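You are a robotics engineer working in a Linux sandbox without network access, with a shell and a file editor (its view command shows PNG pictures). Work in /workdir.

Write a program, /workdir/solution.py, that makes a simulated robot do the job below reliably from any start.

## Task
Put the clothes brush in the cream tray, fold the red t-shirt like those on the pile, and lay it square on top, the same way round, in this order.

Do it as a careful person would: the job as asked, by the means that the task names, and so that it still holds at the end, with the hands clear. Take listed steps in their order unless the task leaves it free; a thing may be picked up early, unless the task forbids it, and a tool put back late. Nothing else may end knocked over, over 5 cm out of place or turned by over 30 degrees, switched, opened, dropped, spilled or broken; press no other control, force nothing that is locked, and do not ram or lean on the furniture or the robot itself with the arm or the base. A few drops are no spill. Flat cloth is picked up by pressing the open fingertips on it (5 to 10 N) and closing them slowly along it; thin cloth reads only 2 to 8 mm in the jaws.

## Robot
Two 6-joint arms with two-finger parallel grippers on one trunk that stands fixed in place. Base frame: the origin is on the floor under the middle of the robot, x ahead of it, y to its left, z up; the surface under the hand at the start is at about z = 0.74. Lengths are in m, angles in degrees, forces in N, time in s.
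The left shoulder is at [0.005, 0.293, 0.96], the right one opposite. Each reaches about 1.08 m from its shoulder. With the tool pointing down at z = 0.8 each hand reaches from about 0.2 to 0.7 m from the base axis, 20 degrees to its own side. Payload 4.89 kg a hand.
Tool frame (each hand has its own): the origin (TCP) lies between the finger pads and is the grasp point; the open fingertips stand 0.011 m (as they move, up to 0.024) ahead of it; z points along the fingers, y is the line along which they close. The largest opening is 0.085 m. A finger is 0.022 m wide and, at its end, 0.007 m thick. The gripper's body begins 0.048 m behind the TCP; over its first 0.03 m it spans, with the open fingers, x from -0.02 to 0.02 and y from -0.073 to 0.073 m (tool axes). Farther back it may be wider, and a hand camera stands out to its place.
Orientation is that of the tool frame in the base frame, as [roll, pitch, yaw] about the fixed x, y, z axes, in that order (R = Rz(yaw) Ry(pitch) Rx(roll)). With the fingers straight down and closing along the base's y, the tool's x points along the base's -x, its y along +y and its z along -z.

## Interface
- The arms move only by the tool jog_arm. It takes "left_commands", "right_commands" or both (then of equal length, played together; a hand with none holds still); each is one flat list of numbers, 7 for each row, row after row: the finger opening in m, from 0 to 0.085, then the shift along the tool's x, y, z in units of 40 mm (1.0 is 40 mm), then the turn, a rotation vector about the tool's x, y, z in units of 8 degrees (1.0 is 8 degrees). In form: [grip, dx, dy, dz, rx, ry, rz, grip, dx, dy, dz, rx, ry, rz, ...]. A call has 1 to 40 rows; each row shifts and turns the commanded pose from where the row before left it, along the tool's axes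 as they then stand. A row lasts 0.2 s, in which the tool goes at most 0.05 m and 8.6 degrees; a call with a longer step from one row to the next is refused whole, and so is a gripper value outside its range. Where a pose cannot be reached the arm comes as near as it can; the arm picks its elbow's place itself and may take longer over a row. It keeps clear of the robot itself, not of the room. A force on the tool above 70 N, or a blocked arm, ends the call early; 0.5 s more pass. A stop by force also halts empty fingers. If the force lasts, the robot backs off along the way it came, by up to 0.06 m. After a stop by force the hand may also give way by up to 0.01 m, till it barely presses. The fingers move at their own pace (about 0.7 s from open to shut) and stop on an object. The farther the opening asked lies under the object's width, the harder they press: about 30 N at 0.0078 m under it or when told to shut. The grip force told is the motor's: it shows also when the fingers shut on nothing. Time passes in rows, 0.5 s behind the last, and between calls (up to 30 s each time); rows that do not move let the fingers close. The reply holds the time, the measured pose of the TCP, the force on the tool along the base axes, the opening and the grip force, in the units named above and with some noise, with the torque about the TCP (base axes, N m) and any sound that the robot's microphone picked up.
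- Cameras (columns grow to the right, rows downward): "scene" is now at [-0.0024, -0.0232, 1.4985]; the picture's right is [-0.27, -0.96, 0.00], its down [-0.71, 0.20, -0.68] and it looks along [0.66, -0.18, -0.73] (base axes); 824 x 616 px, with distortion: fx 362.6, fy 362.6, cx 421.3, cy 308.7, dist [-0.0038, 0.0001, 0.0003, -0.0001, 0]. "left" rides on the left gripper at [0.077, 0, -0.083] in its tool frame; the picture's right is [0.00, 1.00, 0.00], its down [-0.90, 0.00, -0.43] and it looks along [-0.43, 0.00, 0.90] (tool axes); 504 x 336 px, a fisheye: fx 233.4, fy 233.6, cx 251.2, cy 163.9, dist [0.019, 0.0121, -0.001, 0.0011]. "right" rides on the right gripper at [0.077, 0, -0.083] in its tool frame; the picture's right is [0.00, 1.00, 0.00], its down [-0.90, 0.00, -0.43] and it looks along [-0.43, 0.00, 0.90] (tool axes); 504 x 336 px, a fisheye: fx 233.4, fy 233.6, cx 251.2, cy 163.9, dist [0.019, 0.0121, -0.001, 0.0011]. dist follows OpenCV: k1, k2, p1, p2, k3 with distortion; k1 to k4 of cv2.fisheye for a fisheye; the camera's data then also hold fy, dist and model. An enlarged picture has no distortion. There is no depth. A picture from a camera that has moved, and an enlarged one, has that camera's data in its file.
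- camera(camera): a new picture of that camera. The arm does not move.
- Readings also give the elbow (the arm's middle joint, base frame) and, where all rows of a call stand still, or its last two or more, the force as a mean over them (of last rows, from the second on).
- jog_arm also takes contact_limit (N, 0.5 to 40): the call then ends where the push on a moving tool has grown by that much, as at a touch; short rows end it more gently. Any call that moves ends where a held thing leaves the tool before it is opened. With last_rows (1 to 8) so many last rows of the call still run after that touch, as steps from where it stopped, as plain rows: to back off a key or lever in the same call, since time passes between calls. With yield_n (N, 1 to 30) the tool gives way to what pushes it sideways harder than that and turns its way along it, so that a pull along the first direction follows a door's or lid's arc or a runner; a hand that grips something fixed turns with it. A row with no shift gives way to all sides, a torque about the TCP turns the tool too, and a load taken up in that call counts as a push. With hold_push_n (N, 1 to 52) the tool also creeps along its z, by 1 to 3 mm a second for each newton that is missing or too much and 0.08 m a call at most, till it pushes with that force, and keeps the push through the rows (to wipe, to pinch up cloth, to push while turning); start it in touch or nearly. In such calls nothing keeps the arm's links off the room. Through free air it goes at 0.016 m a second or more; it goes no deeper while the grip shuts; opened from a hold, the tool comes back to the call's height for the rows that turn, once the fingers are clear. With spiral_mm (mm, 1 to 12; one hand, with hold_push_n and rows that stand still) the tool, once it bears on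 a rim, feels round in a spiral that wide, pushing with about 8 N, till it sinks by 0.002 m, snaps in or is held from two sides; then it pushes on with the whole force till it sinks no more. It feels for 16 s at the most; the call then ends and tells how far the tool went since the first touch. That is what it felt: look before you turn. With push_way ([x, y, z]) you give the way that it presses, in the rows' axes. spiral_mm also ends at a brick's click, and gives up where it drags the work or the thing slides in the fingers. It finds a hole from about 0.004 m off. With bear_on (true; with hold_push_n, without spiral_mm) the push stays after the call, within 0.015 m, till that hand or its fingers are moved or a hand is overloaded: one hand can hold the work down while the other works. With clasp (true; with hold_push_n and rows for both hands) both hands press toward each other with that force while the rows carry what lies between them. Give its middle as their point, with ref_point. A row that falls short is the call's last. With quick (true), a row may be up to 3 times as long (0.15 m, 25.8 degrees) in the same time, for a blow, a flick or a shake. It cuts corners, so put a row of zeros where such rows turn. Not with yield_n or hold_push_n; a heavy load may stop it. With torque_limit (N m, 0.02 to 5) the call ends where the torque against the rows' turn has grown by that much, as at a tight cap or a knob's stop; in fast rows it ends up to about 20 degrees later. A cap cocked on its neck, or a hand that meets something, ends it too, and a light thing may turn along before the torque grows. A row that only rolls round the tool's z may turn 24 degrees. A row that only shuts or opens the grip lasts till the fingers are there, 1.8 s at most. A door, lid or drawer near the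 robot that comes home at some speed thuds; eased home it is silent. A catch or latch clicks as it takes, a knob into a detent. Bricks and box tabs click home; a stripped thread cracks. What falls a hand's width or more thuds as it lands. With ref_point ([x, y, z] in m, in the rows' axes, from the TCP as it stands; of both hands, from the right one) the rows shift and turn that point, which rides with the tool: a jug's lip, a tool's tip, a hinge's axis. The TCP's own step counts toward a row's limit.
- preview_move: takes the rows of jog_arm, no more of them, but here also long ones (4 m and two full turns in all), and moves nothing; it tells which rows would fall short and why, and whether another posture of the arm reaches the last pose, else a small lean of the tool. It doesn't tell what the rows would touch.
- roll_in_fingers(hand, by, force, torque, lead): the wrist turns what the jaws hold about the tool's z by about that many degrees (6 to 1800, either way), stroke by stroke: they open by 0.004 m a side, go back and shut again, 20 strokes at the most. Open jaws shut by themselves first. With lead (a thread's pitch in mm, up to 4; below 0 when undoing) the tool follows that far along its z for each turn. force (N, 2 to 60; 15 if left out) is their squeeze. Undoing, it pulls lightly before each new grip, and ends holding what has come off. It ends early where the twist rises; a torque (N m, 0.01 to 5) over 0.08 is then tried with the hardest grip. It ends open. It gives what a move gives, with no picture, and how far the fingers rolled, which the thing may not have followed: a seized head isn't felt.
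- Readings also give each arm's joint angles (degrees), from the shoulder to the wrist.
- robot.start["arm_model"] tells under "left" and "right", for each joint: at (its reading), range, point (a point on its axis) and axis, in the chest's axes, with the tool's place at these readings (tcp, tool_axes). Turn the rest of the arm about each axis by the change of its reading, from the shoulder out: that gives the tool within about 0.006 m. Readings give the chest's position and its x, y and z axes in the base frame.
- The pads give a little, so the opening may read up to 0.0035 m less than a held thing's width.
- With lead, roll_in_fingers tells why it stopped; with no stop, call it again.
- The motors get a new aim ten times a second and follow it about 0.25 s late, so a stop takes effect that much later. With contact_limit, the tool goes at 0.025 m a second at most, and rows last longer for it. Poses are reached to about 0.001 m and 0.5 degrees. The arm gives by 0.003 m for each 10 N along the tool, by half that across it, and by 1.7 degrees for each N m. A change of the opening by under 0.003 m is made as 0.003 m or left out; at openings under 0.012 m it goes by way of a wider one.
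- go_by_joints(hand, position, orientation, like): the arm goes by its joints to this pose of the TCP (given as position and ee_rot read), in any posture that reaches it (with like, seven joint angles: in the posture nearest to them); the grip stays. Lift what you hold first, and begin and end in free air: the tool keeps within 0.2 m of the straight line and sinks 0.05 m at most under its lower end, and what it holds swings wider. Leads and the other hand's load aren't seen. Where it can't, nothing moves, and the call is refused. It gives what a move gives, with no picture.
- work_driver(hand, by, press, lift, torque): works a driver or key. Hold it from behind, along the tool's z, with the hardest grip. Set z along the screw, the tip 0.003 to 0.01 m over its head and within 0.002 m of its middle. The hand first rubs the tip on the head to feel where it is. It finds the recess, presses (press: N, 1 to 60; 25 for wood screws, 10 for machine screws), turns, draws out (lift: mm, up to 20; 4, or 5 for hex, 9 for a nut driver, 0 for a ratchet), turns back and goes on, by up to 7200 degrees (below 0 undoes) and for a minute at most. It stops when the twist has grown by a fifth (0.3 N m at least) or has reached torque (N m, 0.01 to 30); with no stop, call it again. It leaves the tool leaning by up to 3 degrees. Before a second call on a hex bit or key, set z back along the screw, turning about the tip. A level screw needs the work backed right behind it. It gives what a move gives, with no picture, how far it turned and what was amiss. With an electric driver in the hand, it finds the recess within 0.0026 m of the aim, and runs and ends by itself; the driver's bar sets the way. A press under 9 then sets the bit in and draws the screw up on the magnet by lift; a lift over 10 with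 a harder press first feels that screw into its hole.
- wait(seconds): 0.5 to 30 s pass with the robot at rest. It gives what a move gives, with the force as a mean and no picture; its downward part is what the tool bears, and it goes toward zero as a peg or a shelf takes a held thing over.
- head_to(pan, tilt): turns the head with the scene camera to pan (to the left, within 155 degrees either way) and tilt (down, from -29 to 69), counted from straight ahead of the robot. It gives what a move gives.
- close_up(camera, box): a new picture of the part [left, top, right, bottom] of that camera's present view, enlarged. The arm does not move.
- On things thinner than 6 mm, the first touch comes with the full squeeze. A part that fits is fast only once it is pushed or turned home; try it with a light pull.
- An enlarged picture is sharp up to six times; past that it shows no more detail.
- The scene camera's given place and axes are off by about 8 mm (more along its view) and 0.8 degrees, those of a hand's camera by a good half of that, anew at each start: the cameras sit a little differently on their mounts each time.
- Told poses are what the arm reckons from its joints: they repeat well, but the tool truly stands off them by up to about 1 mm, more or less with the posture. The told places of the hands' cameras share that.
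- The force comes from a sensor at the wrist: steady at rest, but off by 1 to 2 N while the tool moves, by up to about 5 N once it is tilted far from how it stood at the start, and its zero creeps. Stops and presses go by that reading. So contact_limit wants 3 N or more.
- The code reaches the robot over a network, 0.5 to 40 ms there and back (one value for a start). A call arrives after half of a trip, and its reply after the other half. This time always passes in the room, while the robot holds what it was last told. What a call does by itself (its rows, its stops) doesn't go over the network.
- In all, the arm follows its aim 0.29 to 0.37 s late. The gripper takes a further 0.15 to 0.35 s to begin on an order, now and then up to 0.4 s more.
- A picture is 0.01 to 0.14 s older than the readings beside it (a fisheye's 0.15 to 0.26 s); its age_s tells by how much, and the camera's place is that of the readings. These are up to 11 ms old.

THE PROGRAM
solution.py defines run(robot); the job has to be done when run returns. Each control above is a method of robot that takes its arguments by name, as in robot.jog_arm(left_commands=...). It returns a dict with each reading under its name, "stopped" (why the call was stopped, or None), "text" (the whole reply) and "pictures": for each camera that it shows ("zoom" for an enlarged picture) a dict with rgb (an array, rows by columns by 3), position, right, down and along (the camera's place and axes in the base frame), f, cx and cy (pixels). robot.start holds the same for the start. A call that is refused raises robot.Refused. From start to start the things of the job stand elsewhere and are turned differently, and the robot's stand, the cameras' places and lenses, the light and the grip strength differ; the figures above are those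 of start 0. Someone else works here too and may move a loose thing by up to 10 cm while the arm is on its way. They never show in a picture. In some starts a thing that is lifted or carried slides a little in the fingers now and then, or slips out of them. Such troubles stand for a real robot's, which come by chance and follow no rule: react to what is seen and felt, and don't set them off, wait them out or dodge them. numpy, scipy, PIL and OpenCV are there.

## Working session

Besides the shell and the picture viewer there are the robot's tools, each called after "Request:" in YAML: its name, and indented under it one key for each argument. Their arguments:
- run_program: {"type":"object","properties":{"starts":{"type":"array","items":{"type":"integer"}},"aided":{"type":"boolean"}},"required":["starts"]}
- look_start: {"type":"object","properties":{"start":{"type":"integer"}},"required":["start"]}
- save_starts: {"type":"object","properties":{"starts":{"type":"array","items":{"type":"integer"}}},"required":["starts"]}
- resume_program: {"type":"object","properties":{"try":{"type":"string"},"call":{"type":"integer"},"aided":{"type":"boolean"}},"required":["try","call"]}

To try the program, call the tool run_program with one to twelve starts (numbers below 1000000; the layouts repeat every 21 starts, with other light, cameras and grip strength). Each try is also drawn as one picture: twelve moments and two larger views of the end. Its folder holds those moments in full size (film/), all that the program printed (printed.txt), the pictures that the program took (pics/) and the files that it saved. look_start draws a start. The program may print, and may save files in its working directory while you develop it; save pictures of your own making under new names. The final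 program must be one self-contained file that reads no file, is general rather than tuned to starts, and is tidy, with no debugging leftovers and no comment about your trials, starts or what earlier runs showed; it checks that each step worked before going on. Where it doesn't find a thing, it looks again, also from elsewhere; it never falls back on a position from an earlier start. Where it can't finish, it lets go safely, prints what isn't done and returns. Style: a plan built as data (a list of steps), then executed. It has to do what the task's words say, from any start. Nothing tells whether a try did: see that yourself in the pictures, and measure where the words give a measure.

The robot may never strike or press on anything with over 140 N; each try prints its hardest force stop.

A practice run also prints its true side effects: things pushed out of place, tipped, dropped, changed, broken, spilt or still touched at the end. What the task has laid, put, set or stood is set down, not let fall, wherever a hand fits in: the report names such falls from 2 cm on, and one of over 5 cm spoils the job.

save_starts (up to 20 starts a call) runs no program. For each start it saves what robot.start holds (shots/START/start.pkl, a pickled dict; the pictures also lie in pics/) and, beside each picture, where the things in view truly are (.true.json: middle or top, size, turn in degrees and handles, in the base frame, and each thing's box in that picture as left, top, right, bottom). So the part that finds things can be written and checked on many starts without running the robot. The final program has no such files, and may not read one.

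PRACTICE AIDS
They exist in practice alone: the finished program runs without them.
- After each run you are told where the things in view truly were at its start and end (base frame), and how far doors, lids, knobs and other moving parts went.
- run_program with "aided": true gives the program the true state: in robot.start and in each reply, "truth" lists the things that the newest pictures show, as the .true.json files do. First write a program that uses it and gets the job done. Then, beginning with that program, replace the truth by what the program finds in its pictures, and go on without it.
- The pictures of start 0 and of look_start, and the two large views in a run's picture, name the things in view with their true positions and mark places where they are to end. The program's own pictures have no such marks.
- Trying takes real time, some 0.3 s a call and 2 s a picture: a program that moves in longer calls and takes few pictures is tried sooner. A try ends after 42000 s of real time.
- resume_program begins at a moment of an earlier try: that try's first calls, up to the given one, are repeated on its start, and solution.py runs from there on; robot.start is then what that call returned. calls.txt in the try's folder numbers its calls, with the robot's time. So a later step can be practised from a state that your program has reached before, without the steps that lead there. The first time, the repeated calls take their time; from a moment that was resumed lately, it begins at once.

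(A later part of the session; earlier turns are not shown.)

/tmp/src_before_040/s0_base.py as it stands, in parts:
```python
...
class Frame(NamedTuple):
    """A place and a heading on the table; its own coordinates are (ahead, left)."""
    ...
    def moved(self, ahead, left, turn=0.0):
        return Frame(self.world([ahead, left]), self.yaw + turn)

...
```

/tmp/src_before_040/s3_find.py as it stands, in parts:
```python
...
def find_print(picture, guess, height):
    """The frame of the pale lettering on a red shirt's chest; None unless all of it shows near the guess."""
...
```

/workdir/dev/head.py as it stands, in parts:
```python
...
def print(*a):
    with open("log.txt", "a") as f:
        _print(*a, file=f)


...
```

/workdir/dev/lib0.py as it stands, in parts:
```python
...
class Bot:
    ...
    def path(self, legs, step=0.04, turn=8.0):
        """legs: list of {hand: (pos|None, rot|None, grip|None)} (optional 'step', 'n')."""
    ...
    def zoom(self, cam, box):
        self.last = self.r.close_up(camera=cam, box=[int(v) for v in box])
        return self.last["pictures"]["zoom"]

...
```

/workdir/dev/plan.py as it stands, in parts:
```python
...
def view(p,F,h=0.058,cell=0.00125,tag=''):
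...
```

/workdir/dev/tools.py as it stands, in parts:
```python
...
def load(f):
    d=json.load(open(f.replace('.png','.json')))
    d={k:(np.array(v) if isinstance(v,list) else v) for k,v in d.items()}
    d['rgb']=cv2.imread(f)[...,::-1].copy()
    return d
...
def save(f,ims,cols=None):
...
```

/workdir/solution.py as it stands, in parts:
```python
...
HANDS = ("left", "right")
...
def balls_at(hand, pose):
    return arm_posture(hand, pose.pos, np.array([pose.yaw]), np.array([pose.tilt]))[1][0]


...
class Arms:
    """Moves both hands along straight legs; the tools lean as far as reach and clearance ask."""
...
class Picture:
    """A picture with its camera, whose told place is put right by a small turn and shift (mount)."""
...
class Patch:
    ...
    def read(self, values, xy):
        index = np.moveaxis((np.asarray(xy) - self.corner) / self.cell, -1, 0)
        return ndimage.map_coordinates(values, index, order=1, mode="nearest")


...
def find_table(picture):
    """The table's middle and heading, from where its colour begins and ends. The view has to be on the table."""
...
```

Request:
run_program:
  starts: [122,123,124,125,126,127,128,129,130,131,132,134]

```text
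start 122: the program ran to its end; ended at 285 s after 138 calls; force stops 0; side effects: none; picture: runs/040_start122/film.png
truly, at the start (base frame, m): clothes brush middle [0.733, -0.137, 0.794], turned -75.0 degrees; staff tray top [0.608, 0.577, 0.744], turned -83.0 degrees; red t-shirt middle [0.825, 0.163, 0.781], its own corners (two of the hem, then the upper outer ends) [[0.682, 0.158, 0.742], [0.819, 0.181, 0.741], [0.77, 0.061, 0.743], [0.733, 0.214, 0.741]], the middle of its top edge [0.96, 0.202, 0.749], 13% lying open; folded red t-shirt middle [0.779, -0.2, 0.769], turned -85.0 degrees; cream tray middle [0.608, 0.577, 0.751], turned -83.0 degrees; folded red t-shirt middle [0.797, -0.209, 0.749], turned -88.0 degrees
truly, at the end (base frame, m): clothes brush middle [0.604, 0.581, 0.759], turned -83.0 degrees; staff tray top [0.608, 0.577, 0.744], turned -83.0 degrees; red t-shirt middle [0.758, -0.184, 0.79], its own corners (two of the hem, then the upper outer ends) [[0.883, -0.096, 0.792], [0.868, -0.194, 0.785], [0.804, -0.128, 0.78], [0.813, -0.176, 0.788]], the middle of its top edge [0.948, -0.164, 0.781], 31% lying open; folded red t-shirt middle [0.774, -0.189, 0.769], turned -83.0 degrees; folded red t-shirt middle [0.793, -0.193, 0.749], turned -85.0 degrees
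The brush is in the tray, and the shirt lies folded on the pile.

start 123: the program ran to its end; ended at 304 s after 141 calls; force stops 1, the hardest at 70 N; side effects: staff tee on the floor; picture: runs/040_start123/film.png
truly, at the start (base frame, m): clothes brush middle [0.675, -0.393, 0.794], turned -70.0 degrees; staff tray top [0.726, 0.48, 0.744], turned -96.0 degrees; red t-shirt middle [0.8, -0.007, 0.781], its own corners (two of the hem, then the upper outer ends) [[0.682, 0.073, 0.742], [0.806, 0.011, 0.741], [0.696, -0.057, 0.743], [0.756, 0.088, 0.741]], the middle of its top edge [0.933, -0.055, 0.749], 13% lying open; cream tray middle [0.726, 0.48, 0.751], turned -96.0 degrees; folded red t-shirt middle [0.725, -0.452, 0.769], turned -81.0 degrees; folded red t-shirt middle [0.741, -0.455, 0.749], turned -83.0 degrees
truly, at the end (base frame, m): clothes brush middle [0.677, -0.392, 0.794], turned -70.0 degrees; staff tray top [0.726, 0.48, 0.744], turned -96.0 degrees; red t-shirt middle [0.492, 0.091, 0.035], its own corners (two of the hem, then the upper outer ends) [[0.451, -0.003, 0.001], [0.567, 0.06, 0.002], [0.531, 0.117, 0.007], [0.37, 0.077, 0.001]], the middle of its top edge [0.55, 0.143, 0.037], 13% lying open; folded red t-shirt middle [0.727, -0.452, 0.769], turned -81.0 degrees; cream tray middle [0.726, 0.48, 0.751], turned -96.0 degrees; folded red t-shirt middle [0.741, -0.455, 0.749], turned -83.0 degrees
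Could not put the brush in the tray: a move was cut short (out of reach).
Could not open the shirt out: a move was cut short (stopped in row 11 (right hand): the arm was blocked; the commanded pose is now the measured one).
Could not open the shirt out: a move was cut short (stopped in row 19 (right hand): the arm was blocked (forearm on something outside); the commanded pose is now the measured one).
Could not open the shirt out: a move with the shirt was cut short (out of reach).
Could not open the shirt out: a move with the shirt was cut short (out of reach).
Could not open the shirt out: a move with the shirt was cut short (out of reach).
Could not open the shirt out: a move with the shirt was cut short (out of reach).
Could not open the shirt out: a move with the shirt was cut short (out of reach).
Could not open the shirt out: a move with the shirt was cut short (out of reach).
Not done: open the shirt out; lay the shirt flat; fold the shirt in half; get the halved shirt straight and face up; see that the brush is still in the tray; bring the pile within reach of both hands; fold the shirt's sides under and lay it on the pile; pat the folded shirt down; get the shirt square on the pile.

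start 124: the program ran to its end; ended at 391 s after 210 calls; force stops 0; side effects: none; picture: runs/040_start124/film.png
truly, at the start (base frame, m): clothes brush middle [0.57, -0.381, 0.794], turned -82.0 degrees; staff tray top [0.502, 0.41, 0.744], turned -94.0 degrees; red t-shirt middle [0.559, 0.029, 0.781], its own corners (two of the hem, then the upper outer ends) [[0.417, 0.024, 0.742], [0.553, 0.047, 0.741], [0.505, -0.073, 0.743], [0.467, 0.08, 0.741]], the middle of its top edge [0.694, 0.069, 0.749], 13% lying open; cream tray middle [0.502, 0.41, 0.751], turned -94.0 degrees; folded red t-shirt middle [0.608, -0.449, 0.769], turned -93.0 degrees; folded red t-shirt middle [0.625, -0.458, 0.749], turned -95.0 degrees
truly, at the end (base frame, m): clothes brush middle [0.502, 0.415, 0.759], turned -92.0 degrees; staff tray top [0.502, 0.41, 0.744], turned -94.0 degrees; red t-shirt middle [0.593, -0.44, 0.789], its own corners (two of the hem, then the upper outer ends) [[0.73, -0.358, 0.784], [0.718, -0.483, 0.781], [0.649, -0.394, 0.78], [0.657, -0.418, 0.783]], the middle of its top edge [0.787, -0.434, 0.78], 31% lying open; folded red t-shirt middle [0.605, -0.443, 0.769], turned -88.0 degrees; folded red t-shirt middle [0.621, -0.439, 0.749], turned -90.0 degrees
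The brush is in the tray, and the shirt lies folded on the pile.

start 125: the program ran to its end; ended at 319 s after 155 calls; force stops 0; side effects: none; picture: runs/040_start125/film.png
truly, at the start (base frame, m): clothes brush middle [0.493, -0.348, 0.794], turned -72.0 degrees; staff tray top [0.508, 0.444, 0.744], turned -95.0 degrees; red t-shirt middle [0.604, -0.023, 0.781], its own corners (two of the hem, then the upper outer ends) [[0.465, 0.012, 0.742], [0.603, -0.004, 0.741], [0.523, -0.105, 0.743], [0.529, 0.051, 0.741]], the middle of its top edge [0.745, -0.022, 0.749], 13% lying open; cream tray middle [0.508, 0.444, 0.751], turned -95.0 degrees; folded red t-shirt middle [0.541, -0.409, 0.769], turned -83.0 degrees; folded red t-shirt middle [0.557, -0.409, 0.749], turned -85.0 degrees
truly, at the end (base frame, m): clothes brush middle [0.514, 0.448, 0.759], turned -95.0 degrees; staff tray top [0.508, 0.444, 0.744], turned -95.0 degrees; red t-shirt middle [0.517, -0.4, 0.791], its own corners (two of the hem, then the upper outer ends) [[0.647, -0.325, 0.781], [0.557, -0.454, 0.798], [0.573, -0.333, 0.78], [0.582, -0.37, 0.79]], the middle of its top edge [0.714, -0.381, 0.781], 31% lying open; folded red t-shirt middle [0.538, -0.404, 0.769], turned -83.0 degrees; folded red t-shirt middle [0.553, -0.398, 0.749], turned -85.0 degrees
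The brush is in the tray, and the shirt lies folded on the pile.

start 126: the program ran to its end; ended at 1015 s after 461 calls; force stops 0; side effects: none; picture: runs/040_start126/film.png
truly, at the start (base frame, m): clothes brush middle [0.693, -0.649, 0.794], turned -73.0 degrees; staff tray top [0.581, 0.167, 0.744], turned -88.0 degrees; red t-shirt middle [0.716, -0.3, 0.781], its own corners (two of the hem, then the upper outer ends) [[0.573, -0.295, 0.742], [0.711, -0.283, 0.741], [0.653, -0.398, 0.743], [0.628, -0.243, 0.741]], the middle of its top edge [0.853, -0.272, 0.749], 13% lying open; cream tray middle [0.581, 0.167, 0.751], turned -88.0 degrees; folded red t-shirt middle [0.741, -0.711, 0.769], turned -83.0 degrees; folded red t-shirt middle [0.757, -0.713, 0.749], turned -86.0 degrees
truly, at the end (base frame, m): clothes brush middle [0.581, 0.167, 0.759], turned -88.0 degrees; staff tray top [0.581, 0.167, 0.744], turned -88.0 degrees; red t-shirt middle [0.717, -0.697, 0.791], its own corners (two of the hem, then the upper outer ends) [[0.839, -0.604, 0.781], [0.87, -0.707, 0.784], [0.732, -0.626, 0.78], [0.778, -0.666, 0.784]], the middle of its top edge [0.903, -0.674, 0.781], 29% lying open; cream tray middle [0.581, 0.167, 0.751], turned -88.0 degrees
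Could not fold the shirt's sides under and lay it on the pile: the shirt no longer lies as it was laid.
Could not get the shirt square on the pile: the shirt does not lie square on the pile.
Could not open the shirt out: the right hand has lost the shirt.
The brush is in the tray, and the shirt lies folded on the pile.

start 127: the program ran to its end; ended at 385 s after 200 calls; force stops 0; side effects: none; picture: runs/040_start127/film.png
truly, at the start (base frame, m): clothes brush middle [0.723, -0.331, 0.794], turned -80.0 degrees; staff tray top [0.69, 0.476, 0.744], turned -93.0 degrees; red t-shirt middle [0.809, 0.129, 0.781], its own corners (two of the hem, then the upper outer ends) [[0.68, 0.189, 0.742], [0.812, 0.147, 0.741], [0.714, 0.063, 0.743], [0.75, 0.215, 0.741]], the middle of its top edge [0.948, 0.102, 0.749], 13% lying open; folded red t-shirt middle [0.763, -0.399, 0.769], turned -91.0 degrees; folded red t-shirt middle [0.78, -0.406, 0.749], turned -94.0 degrees; cream tray middle [0.69, 0.476, 0.751], turned -93.0 degrees
truly, at the end (base frame, m): clothes brush middle [0.698, 0.481, 0.759], turned -92.0 degrees; staff tray top [0.69, 0.476, 0.744], turned -93.0 degrees; red t-shirt middle [0.741, -0.388, 0.79], its own corners (two of the hem, then the upper outer ends) [[0.877, -0.306, 0.785], [0.86, -0.427, 0.781], [0.796, -0.348, 0.78], [0.794, -0.382, 0.784]], the middle of its top edge [0.932, -0.381, 0.781], 31% lying open; folded red t-shirt middle [0.759, -0.394, 0.769], turned -89.0 degrees; folded red t-shirt middle [0.775, -0.393, 0.749], turned -91.0 degrees
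The brush is in the tray, and the shirt lies folded on the pile.

start 128: the program ran to its end; ended at 552 s after 275 calls; force stops 0; side effects: none; picture: runs/040_start128/film.png
truly, at the start (base frame, m): clothes brush middle [0.623, -0.282, 0.794], turned -85.0 degrees; staff tray top [0.577, 0.545, 0.744], turned -97.0 degrees; red t-shirt middle [0.687, 0.154, 0.781], its own corners (two of the hem, then the upper outer ends) [[0.569, 0.235, 0.742], [0.692, 0.172, 0.741], [0.582, 0.105, 0.743], [0.643, 0.25, 0.741]], the middle of its top edge [0.818, 0.104, 0.749], 13% lying open; cream tray middle [0.577, 0.545, 0.751], turned -97.0 degrees; folded red t-shirt middle [0.656, -0.353, 0.769], turned -96.0 degrees
truly, at the end (base frame, m): clothes brush middle [0.575, 0.547, 0.759], turned -95.0 degrees; staff tray top [0.577, 0.545, 0.744], turned -97.0 degrees; red t-shirt middle [0.639, -0.341, 0.79], its own corners (two of the hem, then the upper outer ends) [[0.779, -0.289, 0.789], [0.748, -0.392, 0.783], [0.696, -0.3, 0.785], [0.712, -0.323, 0.788]], the middle of its top edge [0.83, -0.376, 0.781], 30% lying open; folded red t-shirt middle [0.656, -0.353, 0.769], turned -96.0 degrees; folded red t-shirt middle [0.672, -0.362, 0.749], turned -99.0 degrees
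Could not get the shirt square on the pile: the folded shirt is not smooth.
The brush is in the tray, and the shirt lies folded on the pile.

start 129: the program ran to its end; ended at 322 s after 160 calls; force stops 0; side effects: none; picture: runs/040_start129/film.png
truly, at the start (base frame, m): clothes brush middle [0.615, -0.428, 0.794], turned -87.0 degrees; staff tray top [0.578, 0.265, 0.744], turned -92.0 degrees; red t-shirt middle [0.72, -0.159, 0.781], its own corners (two of the hem, then the upper outer ends) [[0.579, -0.14, 0.742], [0.717, -0.141, 0.741], [0.649, -0.25, 0.743], [0.638, -0.093, 0.741]], the middle of its top edge [0.86, -0.143, 0.749], 13% lying open; folded red t-shirt middle [0.646, -0.499, 0.769], turned -98.0 degrees; cream tray middle [0.578, 0.265, 0.751], turned -92.0 degrees; folded red t-shirt middle [0.661, -0.514, 0.749], turned -100.0 degrees
truly, at the end (base frame, m): clothes brush middle [0.581, 0.266, 0.759], turned -91.0 degrees; staff tray top [0.578, 0.265, 0.744], turned -92.0 degrees; red t-shirt middle [0.632, -0.484, 0.789], its own corners (two of the hem, then the upper outer ends) [[0.758, -0.408, 0.79], [0.738, -0.518, 0.783], [0.714, -0.443, 0.78], [0.671, -0.473, 0.785]], the middle of its top edge [0.823, -0.486, 0.781], 32% lying open; cream tray middle [0.578, 0.265, 0.751], turned -92.0 degrees
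The brush is in the tray, and the shirt lies folded on the pile.

start 130: the program ran to its end; ended at 320 s after 152 calls; force stops 0; side effects: none; picture: runs/040_start130/film.png
truly, at the start (base frame, m): clothes brush middle [0.791, -0.489, 0.794], turned -80.0 degrees; staff tray top [0.623, 0.334, 0.744], turned -85.0 degrees; red t-shirt middle [0.784, -0.099, 0.781], its own corners (two of the hem, then the upper outer ends) [[0.641, -0.106, 0.742], [0.777, -0.082, 0.741], [0.73, -0.202, 0.743], [0.691, -0.049, 0.741]], the middle of its top edge [0.919, -0.059, 0.749], 13% lying open; cream tray middle [0.623, 0.334, 0.751], turned -85.0 degrees; folded red t-shirt middle [0.83, -0.556, 0.769], turned -91.0 degrees; folded red t-shirt middle [0.846, -0.569, 0.749], turned -94.0 degrees
truly, at the end (base frame, m): clothes brush middle [0.622, 0.337, 0.759], turned -85.0 degrees; staff tray top [0.623, 0.334, 0.744], turned -85.0 degrees; red t-shirt middle [0.815, -0.547, 0.79], its own corners (two of the hem, then the upper outer ends) [[0.937, -0.462, 0.789], [0.929, -0.59, 0.788], [0.874, -0.51, 0.781], [0.875, -0.542, 0.784]], the middle of its top edge [1.008, -0.53, 0.781], 31% lying open; cream tray middle [0.623, 0.334, 0.751], turned -85.0 degrees
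The brush is in the tray, and the shirt lies folded on the pile.

start 131: the program ran to its end; ended at 270 s after 135 calls; force stops 0; side effects: none; picture: runs/040_start131/film.png
truly, at the start (base frame, m): clothes brush middle [0.608, -0.27, 0.794], turned -90.0 degrees; staff tray top [0.552, 0.564, 0.744], turned -91.0 degrees; red t-shirt middle [0.681, 0.138, 0.781], its own corners (two of the hem, then the upper outer ends) [[0.538, 0.15, 0.742], [0.677, 0.156, 0.741], [0.614, 0.044, 0.743], [0.595, 0.2, 0.741]], the middle of its top edge [0.819, 0.161, 0.749], 13% lying open; folded red t-shirt middle [0.635, -0.343, 0.769], turned -101.0 degrees; folded red t-shirt middle [0.649, -0.353, 0.749], turned -104.0 degrees; cream tray middle [0.552, 0.564, 0.751], turned -91.0 degrees
truly, at the end (base frame, m): clothes brush middle [0.56, 0.568, 0.759], turned -90.0 degrees; staff tray top [0.552, 0.564, 0.744], turned -91.0 degrees; red t-shirt middle [0.622, -0.335, 0.789], its own corners (two of the hem, then the upper outer ends) [[0.772, -0.288, 0.784], [0.738, -0.383, 0.784], [0.694, -0.289, 0.78], [0.686, -0.33, 0.79]], the middle of its top edge [0.808, -0.379, 0.781], 31% lying open; folded red t-shirt middle [0.635, -0.343, 0.769], turned -101.0 degrees; folded red t-shirt middle [0.649, -0.353, 0.749], turned -104.0 degrees
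The brush is in the tray, and the shirt lies folded on the pile.

start 132: the program ran to its end; ended at 308 s after 158 calls; force stops 0; side effects: none; picture: runs/040_start132/film.png
truly, at the start (base frame, m): clothes brush middle [0.698, -0.329, 0.794], turned -87.0 degrees; staff tray top [0.748, 0.369, 0.744], turned -96.0 degrees; red t-shirt middle [0.818, 0.013, 0.781], its own corners (two of the hem, then the upper outer ends) [[0.721, 0.118, 0.742], [0.827, 0.03, 0.741], [0.705, -0.012, 0.743], [0.796, 0.116, 0.741]], the middle of its top edge [0.936, -0.063, 0.749], 13% lying open; folded red t-shirt middle [0.728, -0.401, 0.769], turned -98.0 degrees; folded red t-shirt middle [0.744, -0.413, 0.749], turned -101.0 degrees; cream tray middle [0.748, 0.369, 0.751], turned -96.0 degrees
truly, at the end (base frame, m): clothes brush middle [0.752, 0.373, 0.759], turned -96.0 degrees; staff tray top [0.748, 0.369, 0.744], turned -96.0 degrees; red t-shirt middle [0.712, -0.392, 0.79], its own corners (two of the hem, then the upper outer ends) [[0.85, -0.34, 0.783], [0.826, -0.445, 0.782], [0.768, -0.352, 0.78], [0.768, -0.388, 0.785]], the middle of its top edge [0.904, -0.406, 0.781], 31% lying open; cream tray middle [0.748, 0.369, 0.751], turned -96.0 degrees; folded red t-shirt middle [0.731, -0.398, 0.769], turned -93.0 degrees
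The brush is in the tray, and the shirt lies folded on the pile.

start 134: the program ran to its end; ended at 361 s after 208 calls; force stops 0; side effects: none; picture: runs/040_start134/film.png
truly, at the start (base frame, m): clothes brush middle [0.658, -0.372, 0.794], turned -76.0 degrees; staff tray top [0.553, 0.391, 0.744], turned -86.0 degrees; red t-shirt middle [0.704, 0.03, 0.781], its own corners (two of the hem, then the upper outer ends) [[0.578, 0.097, 0.742], [0.707, 0.048, 0.741], [0.606, -0.031, 0.743], [0.649, 0.12, 0.741]], the middle of its top edge [0.841, -0.003, 0.749], 13% lying open; cream tray middle [0.553, 0.391, 0.751], turned -86.0 degrees; folded red t-shirt middle [0.702, -0.436, 0.769], turned -87.0 degrees; folded red t-shirt middle [0.72, -0.444, 0.749], turned -89.0 degrees
truly, at the end (base frame, m): 
The brush is in the tray, and the shirt lies folded on the pile.
```

```bash
cd /workdir && cat dev/keep.sh && sh dev/keep.sh 040 2>&1 | tail -2; ls runs/ | grep 040 | tr '\n' ' '; ls runs/040_start123 runs/040_start123/film; ls data/040/123/pics | grep png | tr '\n' ' '; echo; head -60 runs/040_start123/calls.txt | cut -d' ' -f1,2,4 | tr '\n' ';'
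```

```text
#!/bin/bash
# keep.sh run : copy pictures and logs to data/
for d in /workdir/runs/$1_start*; do s=${d##*start}; mkdir -p /workdir/data/$1/$s; cp -r $d/pics $d/calls.txt /workdir/data/$1/$s/; cp $d/log.txt $d/printed.txt /workdir/data/$1/$s/ 2>/dev/null; done
040_start122 040_start123 040_start124 040_start125 040_start126 040_start127 040_start128 040_start129 040_start130 040_start131 040_start132 040_start134 runs/040_start123:
calls.txt
film
film.png
pics
printed.txt
solution.py

runs/040_start123/film:
00_0s.png
01_9s.png
02_35s.png
03_49s.png
04_77s.png
05_89s.png
06_120s.png
07_154s.png
08_198s.png
09_229s.png
10_270s.png
11_304s.png
000_left.png 000_right.png 000_scene.png 001_scene.png 003_scene.png 008_scene.png 009_zoom.png 011_zoom.png 012_zoom.png 015_zoom.png 016_zoom.png 020_zoom.png 021_zoom.png 025_zoom.png 026_zoom.png 030_zoom.png 031_zoom.png 036_scene.png 037_zoom.png 039_zoom.png 042_zoom.png 046_zoom.png 048_scene.png 049_zoom.png 060_scene.png 061_zoom.png 063_zoom.png 065_scene.png 066_zoom.png 069_scene.png 070_zoom.png 072_zoom.png 074_scene.png 075_zoom.png 081_zoom.png 088_zoom.png 093_zoom.png 101_zoom.png 106_zoom.png 113_scene.png 115_left.png 131_scene.png 133_left.png 148_scene.png 150_left.png 168_scene.png 169_zoom.png 
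1 0.0 camera;2 1.5 head_to;3 1.5 camera;4 5.3 jog_arm;5 8.4 jog_arm;6 9.4 head_to;7 9.4 camera;8 9.5 close_up;9 10.8 jog_arm;10 10.8 close_up;11 10.9 close_up;12 16.3 jog_arm;13 16.3 close_up;14 16.3 close_up;15 18.6 jog_arm;16 22.4 jog_arm;17 22.4 close_up;18 22.5 close_up;19 25.4 jog_arm;20 28.9 jog_arm;21 28.9 close_up;22 29.0 close_up;23 31.0 jog_arm;24 34.9 jog_arm;25 34.9 close_up;26 34.9 close_up;27 36.9 jog_arm;28 42.1 jog_arm;29 43.4 head_to;30 43.5 camera;31 43.5 close_up;32 47.6 jog_arm;33 47.6 close_up;34 48.8 jog_arm;35 48.8 close_up;36 58.4 jog_arm;37 59.4 jog_arm;38 59.4 close_up;39 60.8 head_to;40 60.8 camera;41 60.8 close_up;42 62.7 jog_arm;43 70.3 jog_arm;44 72.4 jog_arm;45 73.3 jog_arm;46 77.3 go_by_joints;47 78.2 jog_arm;48 79.5 jog_arm;49 80.9 head_to;50 81.0 camera;51 81.0 close_up;52 82.1 jog_arm;53 82.1 close_up;54 83.6 head_to;55 83.7 camera;56 83.7 close_up;57 84.8 jog_arm;58 86.3 head_to;59 86.3 camera;60 86.3 close_up;
```

View /workdir/runs/040_start123/film.png

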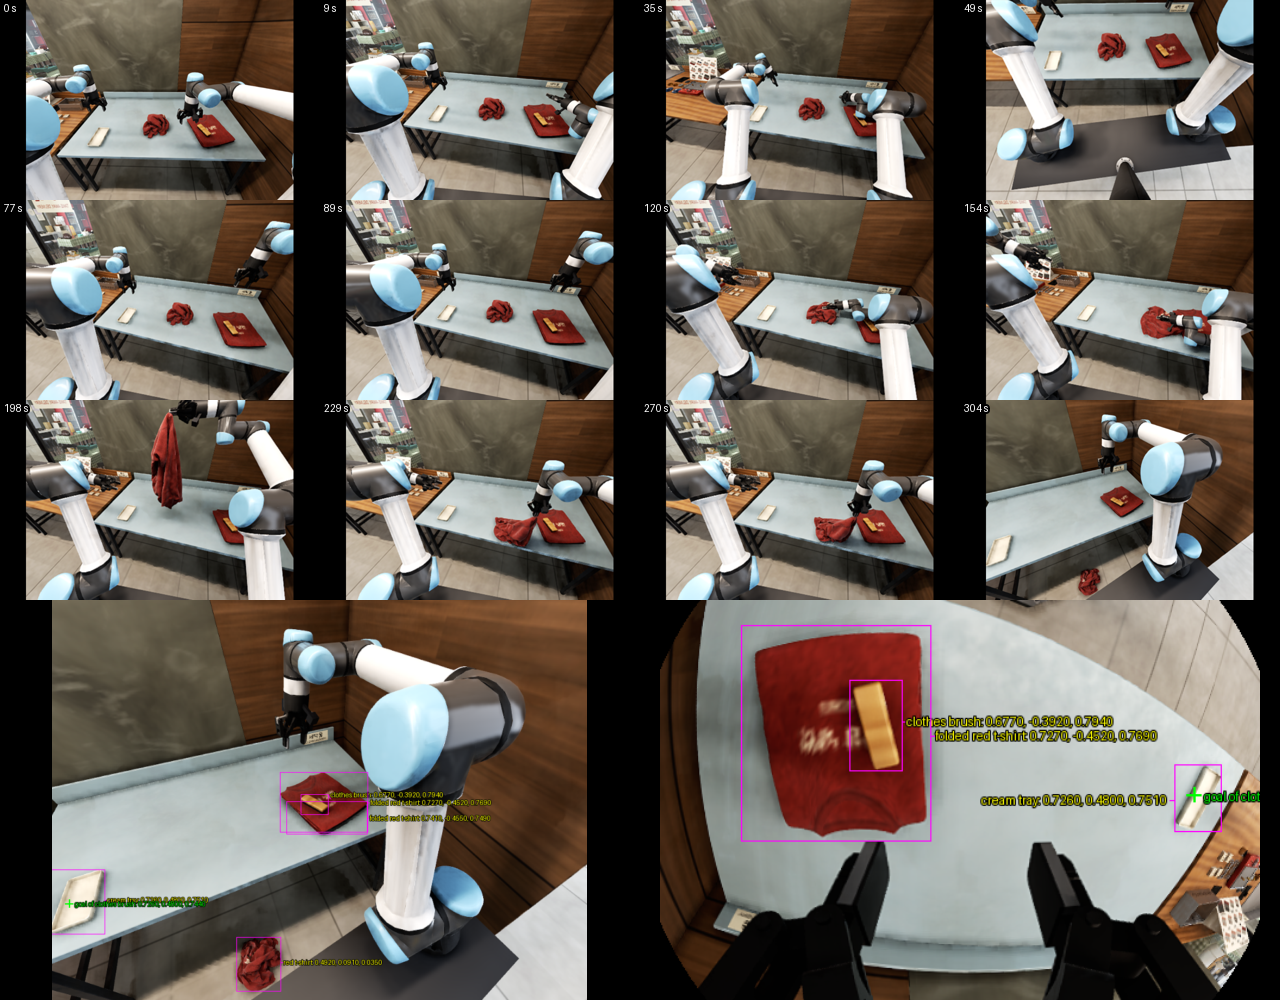

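```bash
cd /workdir && ls shots | tr '\n' ' '; cat > dev/t_table.py <<'F'
import sys, os, glob, json, numpy as np, cv2
sys.path.insert(0,'/workdir/dev'); os.chdir('/tmp')
import tools
from scipy.spatial.transform import Rotation
G={}; exec(open('/workdir/solution.py').read(),G); globals().update({k:v for k,v in G.items() if k not in('print',)})
import pickle
Ls=json.load(open('/workdir/dev/layouts.json'))
class R:
    def __init__(s,i): s.start=pickle.load(open(f'/workdir/shots/{i}/start.pkl','rb'))
def first(path,start):
    i=start if os.path.exists(f'/workdir/shots/{start}/start.pkl') else start%21
    a=Arms(R(i if i!=20 else 19))
    return Picture(tools.load(path),np.zeros(6),[balls_at(h,a.aim[h]) for h in HANDS])
def allpics():
    D={}
    for f in sorted(glob.glob('/workdir/data/0*/*/pics/000_scene.png')+glob.glob('/workdir/shots/*/pics/000_scene.png')):
        D[int(f.split('/')[-3])]=f
    return D
if __name__=='__main__':
    print(Ls['18'])
    by={}
    for s,f in sorted(allpics().items()):
        t=find_table(first(f,s)); by.setdefault(s%21,[]).append((s,*t.origin,t.yaw))
    for k,v in sorted(by.items()):
        v=np.array(v); m=np.median(v[:,1:],0); bad=v[(abs(v[:,1:]-m)>[.04,.04,2]).any(1)]
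        print(k,len(v),m.round(2).tolist(),bad.round(2).tolist(),end=' | ')
    print(find_table(first('/workdir/data/040/123/pics/001_scene.png',123)))
F
timeout 560 python3 dev/t_table.py
```

```text
0 1 10 11 12 13 14 15 16 17 18 19 2 3 4 5 6 7 8 9 {'a': -5.0, 'd': 0.49038713178953597, 'pile': [0.7276472324630899, -0.45313542145838326], 'pile_yaw': 9.5, 'tray': [0.726, 0.48, 0.751], 'v0': 0.7714485243188376}
0 6 [0.82, -0.34, 2.25] [] | 1 5 [0.9, -0.05, -2.5] [] | 2 4 [0.74, 0.0, -6.5] [] | 3 5 [0.8, -0.25, -1.25] [] | 4 4 [0.89, -0.18, 5.12] [] | 5 4 [0.78, 0.03, 0.0] [] | 6 5 [0.93, -0.17, -5.75] [] | 7 5 [0.67, -0.68, -41.25] [[133.0, 0.62, -0.71, -40.5]] | 8 5 [0.82, -0.13, 4.5] [] | 9 3 [0.85, -0.09, 0.75] [] | 10 3 [0.91, -0.11, 0.75] [] | 11 4 [0.93, -0.01, 7.38] [] | 12 4 [0.73, 0.15, 2.5] [] | 13 3 [0.86, -0.17, 0.0] [] | 14 3 [0.67, -0.17, -1.25] [] | 15 3 [0.79, -0.09, 5.0] [] | 16 3 [0.87, -0.17, 6.5] [] | 17 4 [0.9, 0.1, 7.38] [] | 18 4 [0.9, -0.04, -6.25] [[123.0, 1.01, 0.05, -68.75]] | 19 5 [0.7, -0.13, -3.5] [] | 20 1 [0.68, -0.1, -5.25] [] | Frame(origin=array([1.013, 0.053]), yaw=-68.5)
```

View /workdir/data/040/123/pics/001_scene.png

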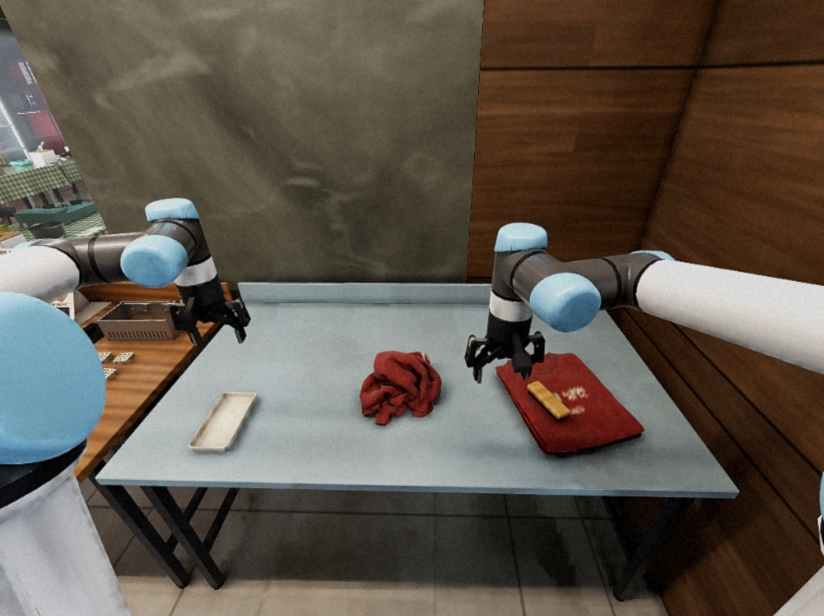

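```bash
cd /workdir && F=""; for s in 122 124 125 126 127 128 129 130 131 132 134; do F="$F $(ls data/040/$s/pics/*zoom.png | tail -1)"; done; python3 - $F <<'F'
import sys; sys.path.insert(0,'/workdir/dev')
import os
fs=[os.path.abspath(f) for f in sys.argv[1:]]
from plan import *
T={122:(.774,-.189,7),124:(.605,-.443,2),125:(.538,-.404,7),126:(.741,-.705,7),127:(.759,-.394,1),128:(.656,-.353,-6),129:(.646,-.492,-4),130:(.83,-.553,3),131:(.635,-.343,-11),132:(.731,-.398,-3),134:(.702,-.436,6)}
ims=[]
for f in fs:
    s=int(f.split('/')[-3]); p=Picture(tools.load(f)); F=Frame(np.array(T[s][:2]),T[s][2])
    L=find_print(p,F.moved(-0.025,0.005),0.061)
    F=Frame(L.origin,F.yaw).moved(0.025,-0.005)
    ims.append(view(p,F,tag=str(s)))
tools.save('/tmp/m.png',ims,6)
F
```

```text
Traceback (most recent call last):
  File "<stdin>", line 10, in <module>
AttributeError: 'NoneType' object has no attribute 'origin'
```

View /tmp/m.png

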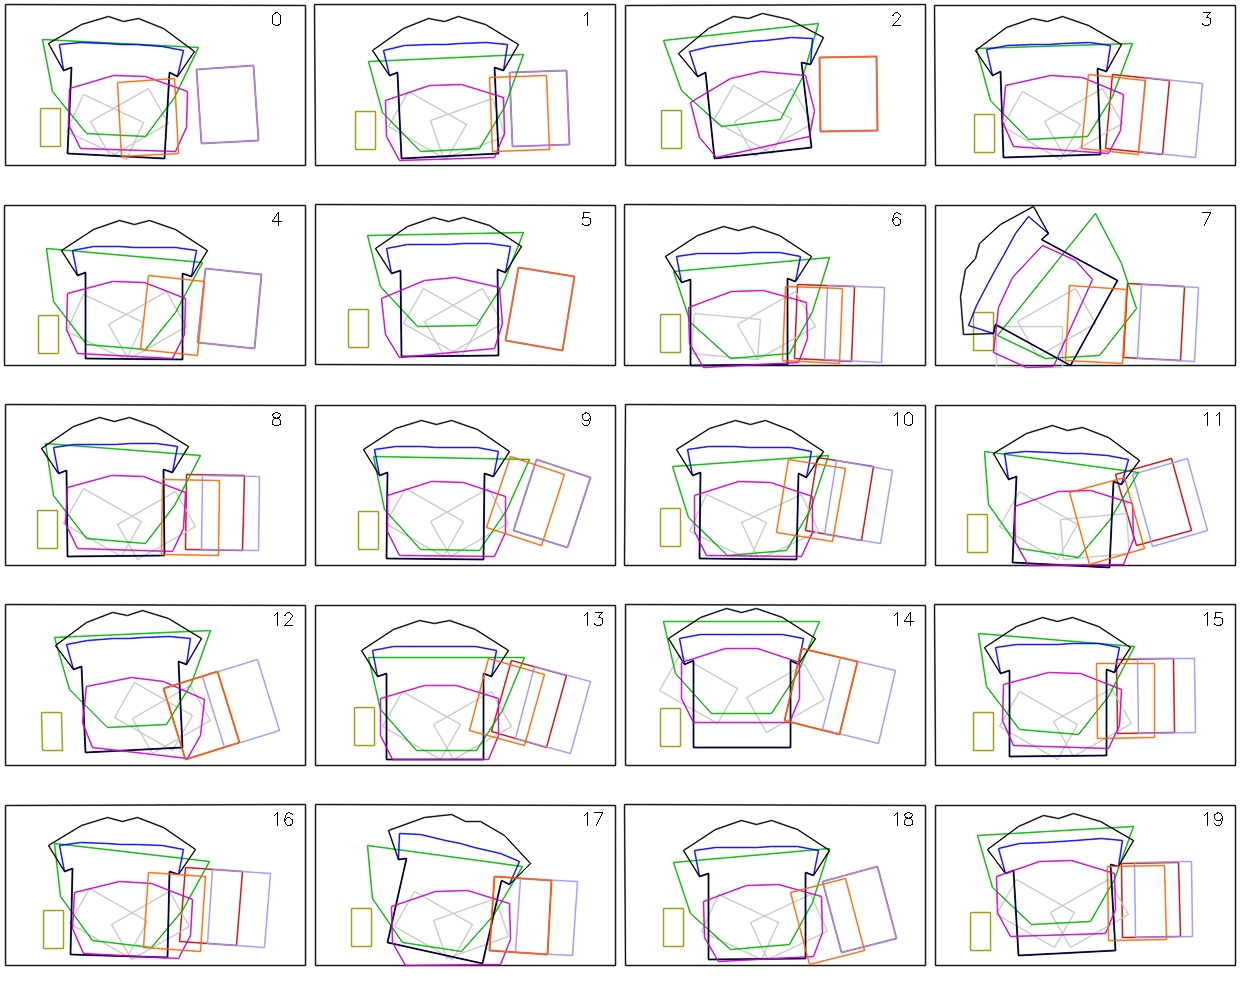

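View /workdir/runs/040_start134/film.png

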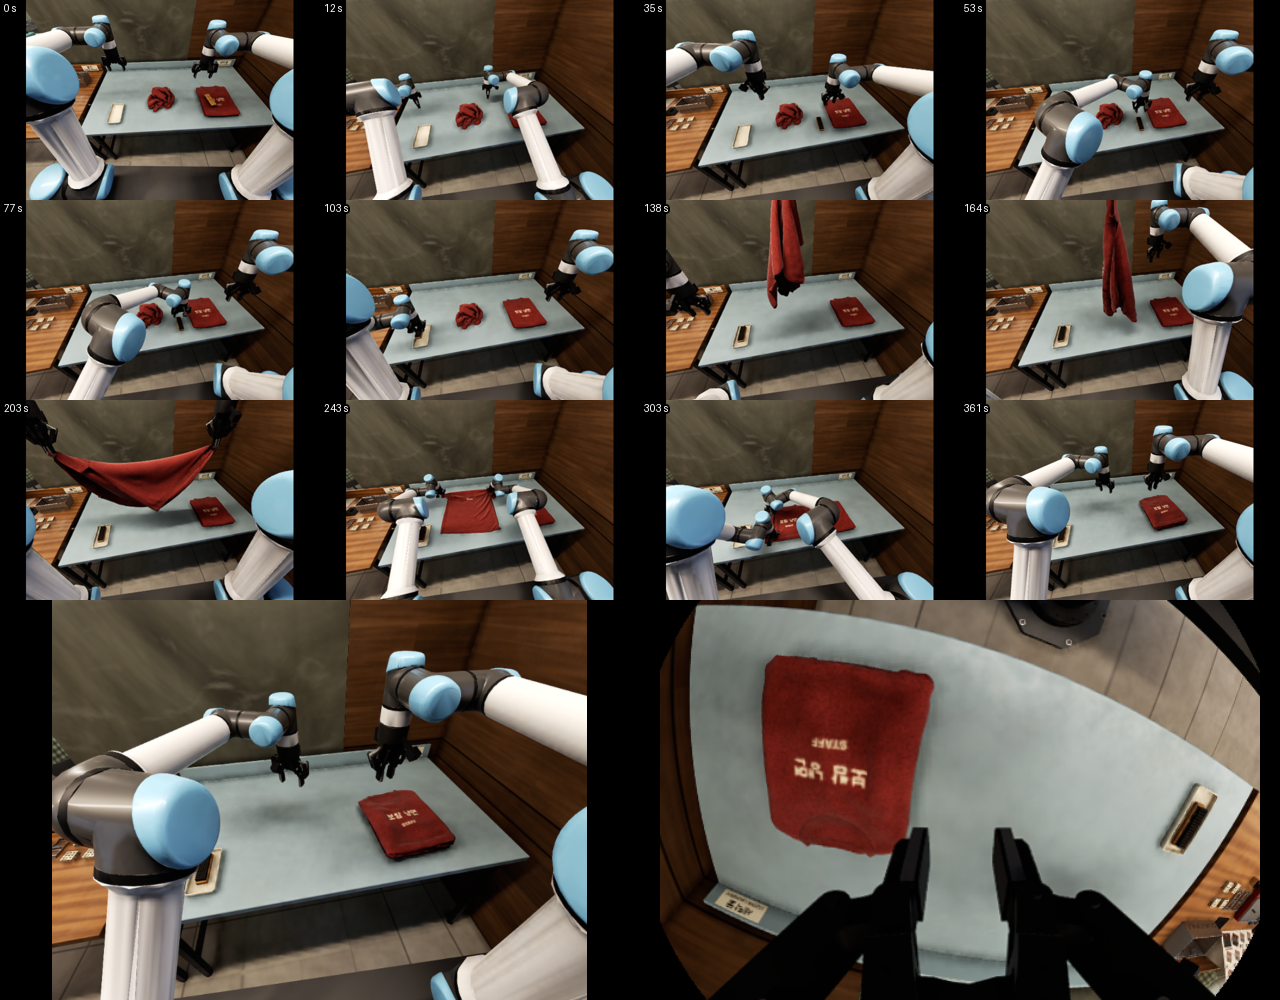

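```bash
cd /workdir && cat > dev/ends.py <<'F'
"""ends.py run start:x,y,yaw ... : rectified last close-ups of unaided tries, aligned by the print"""
import sys; sys.path.insert(0,'/workdir/dev')
from plan import *
ims=[]
for a in sys.argv[2:]:
    s,t=a.split(':'); t=eval(t); F=Frame(np.array(t[:2]),t[2])
    fs=sorted(glob.glob(f'/workdir/data/{sys.argv[1]}/{s}/pics/*zoom.png')); p=Picture(tools.load(fs[-1]))
    L=find_print(p,F.moved(-0.025,0.005),0.061)
    if L: F=Frame(L.origin,F.yaw).moved(0.025,-0.005)
    else: print(s,'no print',fs[-1])
    ims.append(view(p,F,tag=s))
tools.save('/tmp/m.png',ims,6)
F
python3 dev/ends.py 040 122:.774,-.189,7 124:.605,-.443,2 125:.538,-.404,7 126:.741,-.705,7 127:.759,-.394,1 128:.656,-.353,-6 129:.646,-.492,-4 130:.83,-.553,3 131:.635,-.343,-11 132:.731,-.398,-3 134:.702,-.436,6
```

```text
130 no print /workdir/data/040/130/pics/184_zoom.png
```

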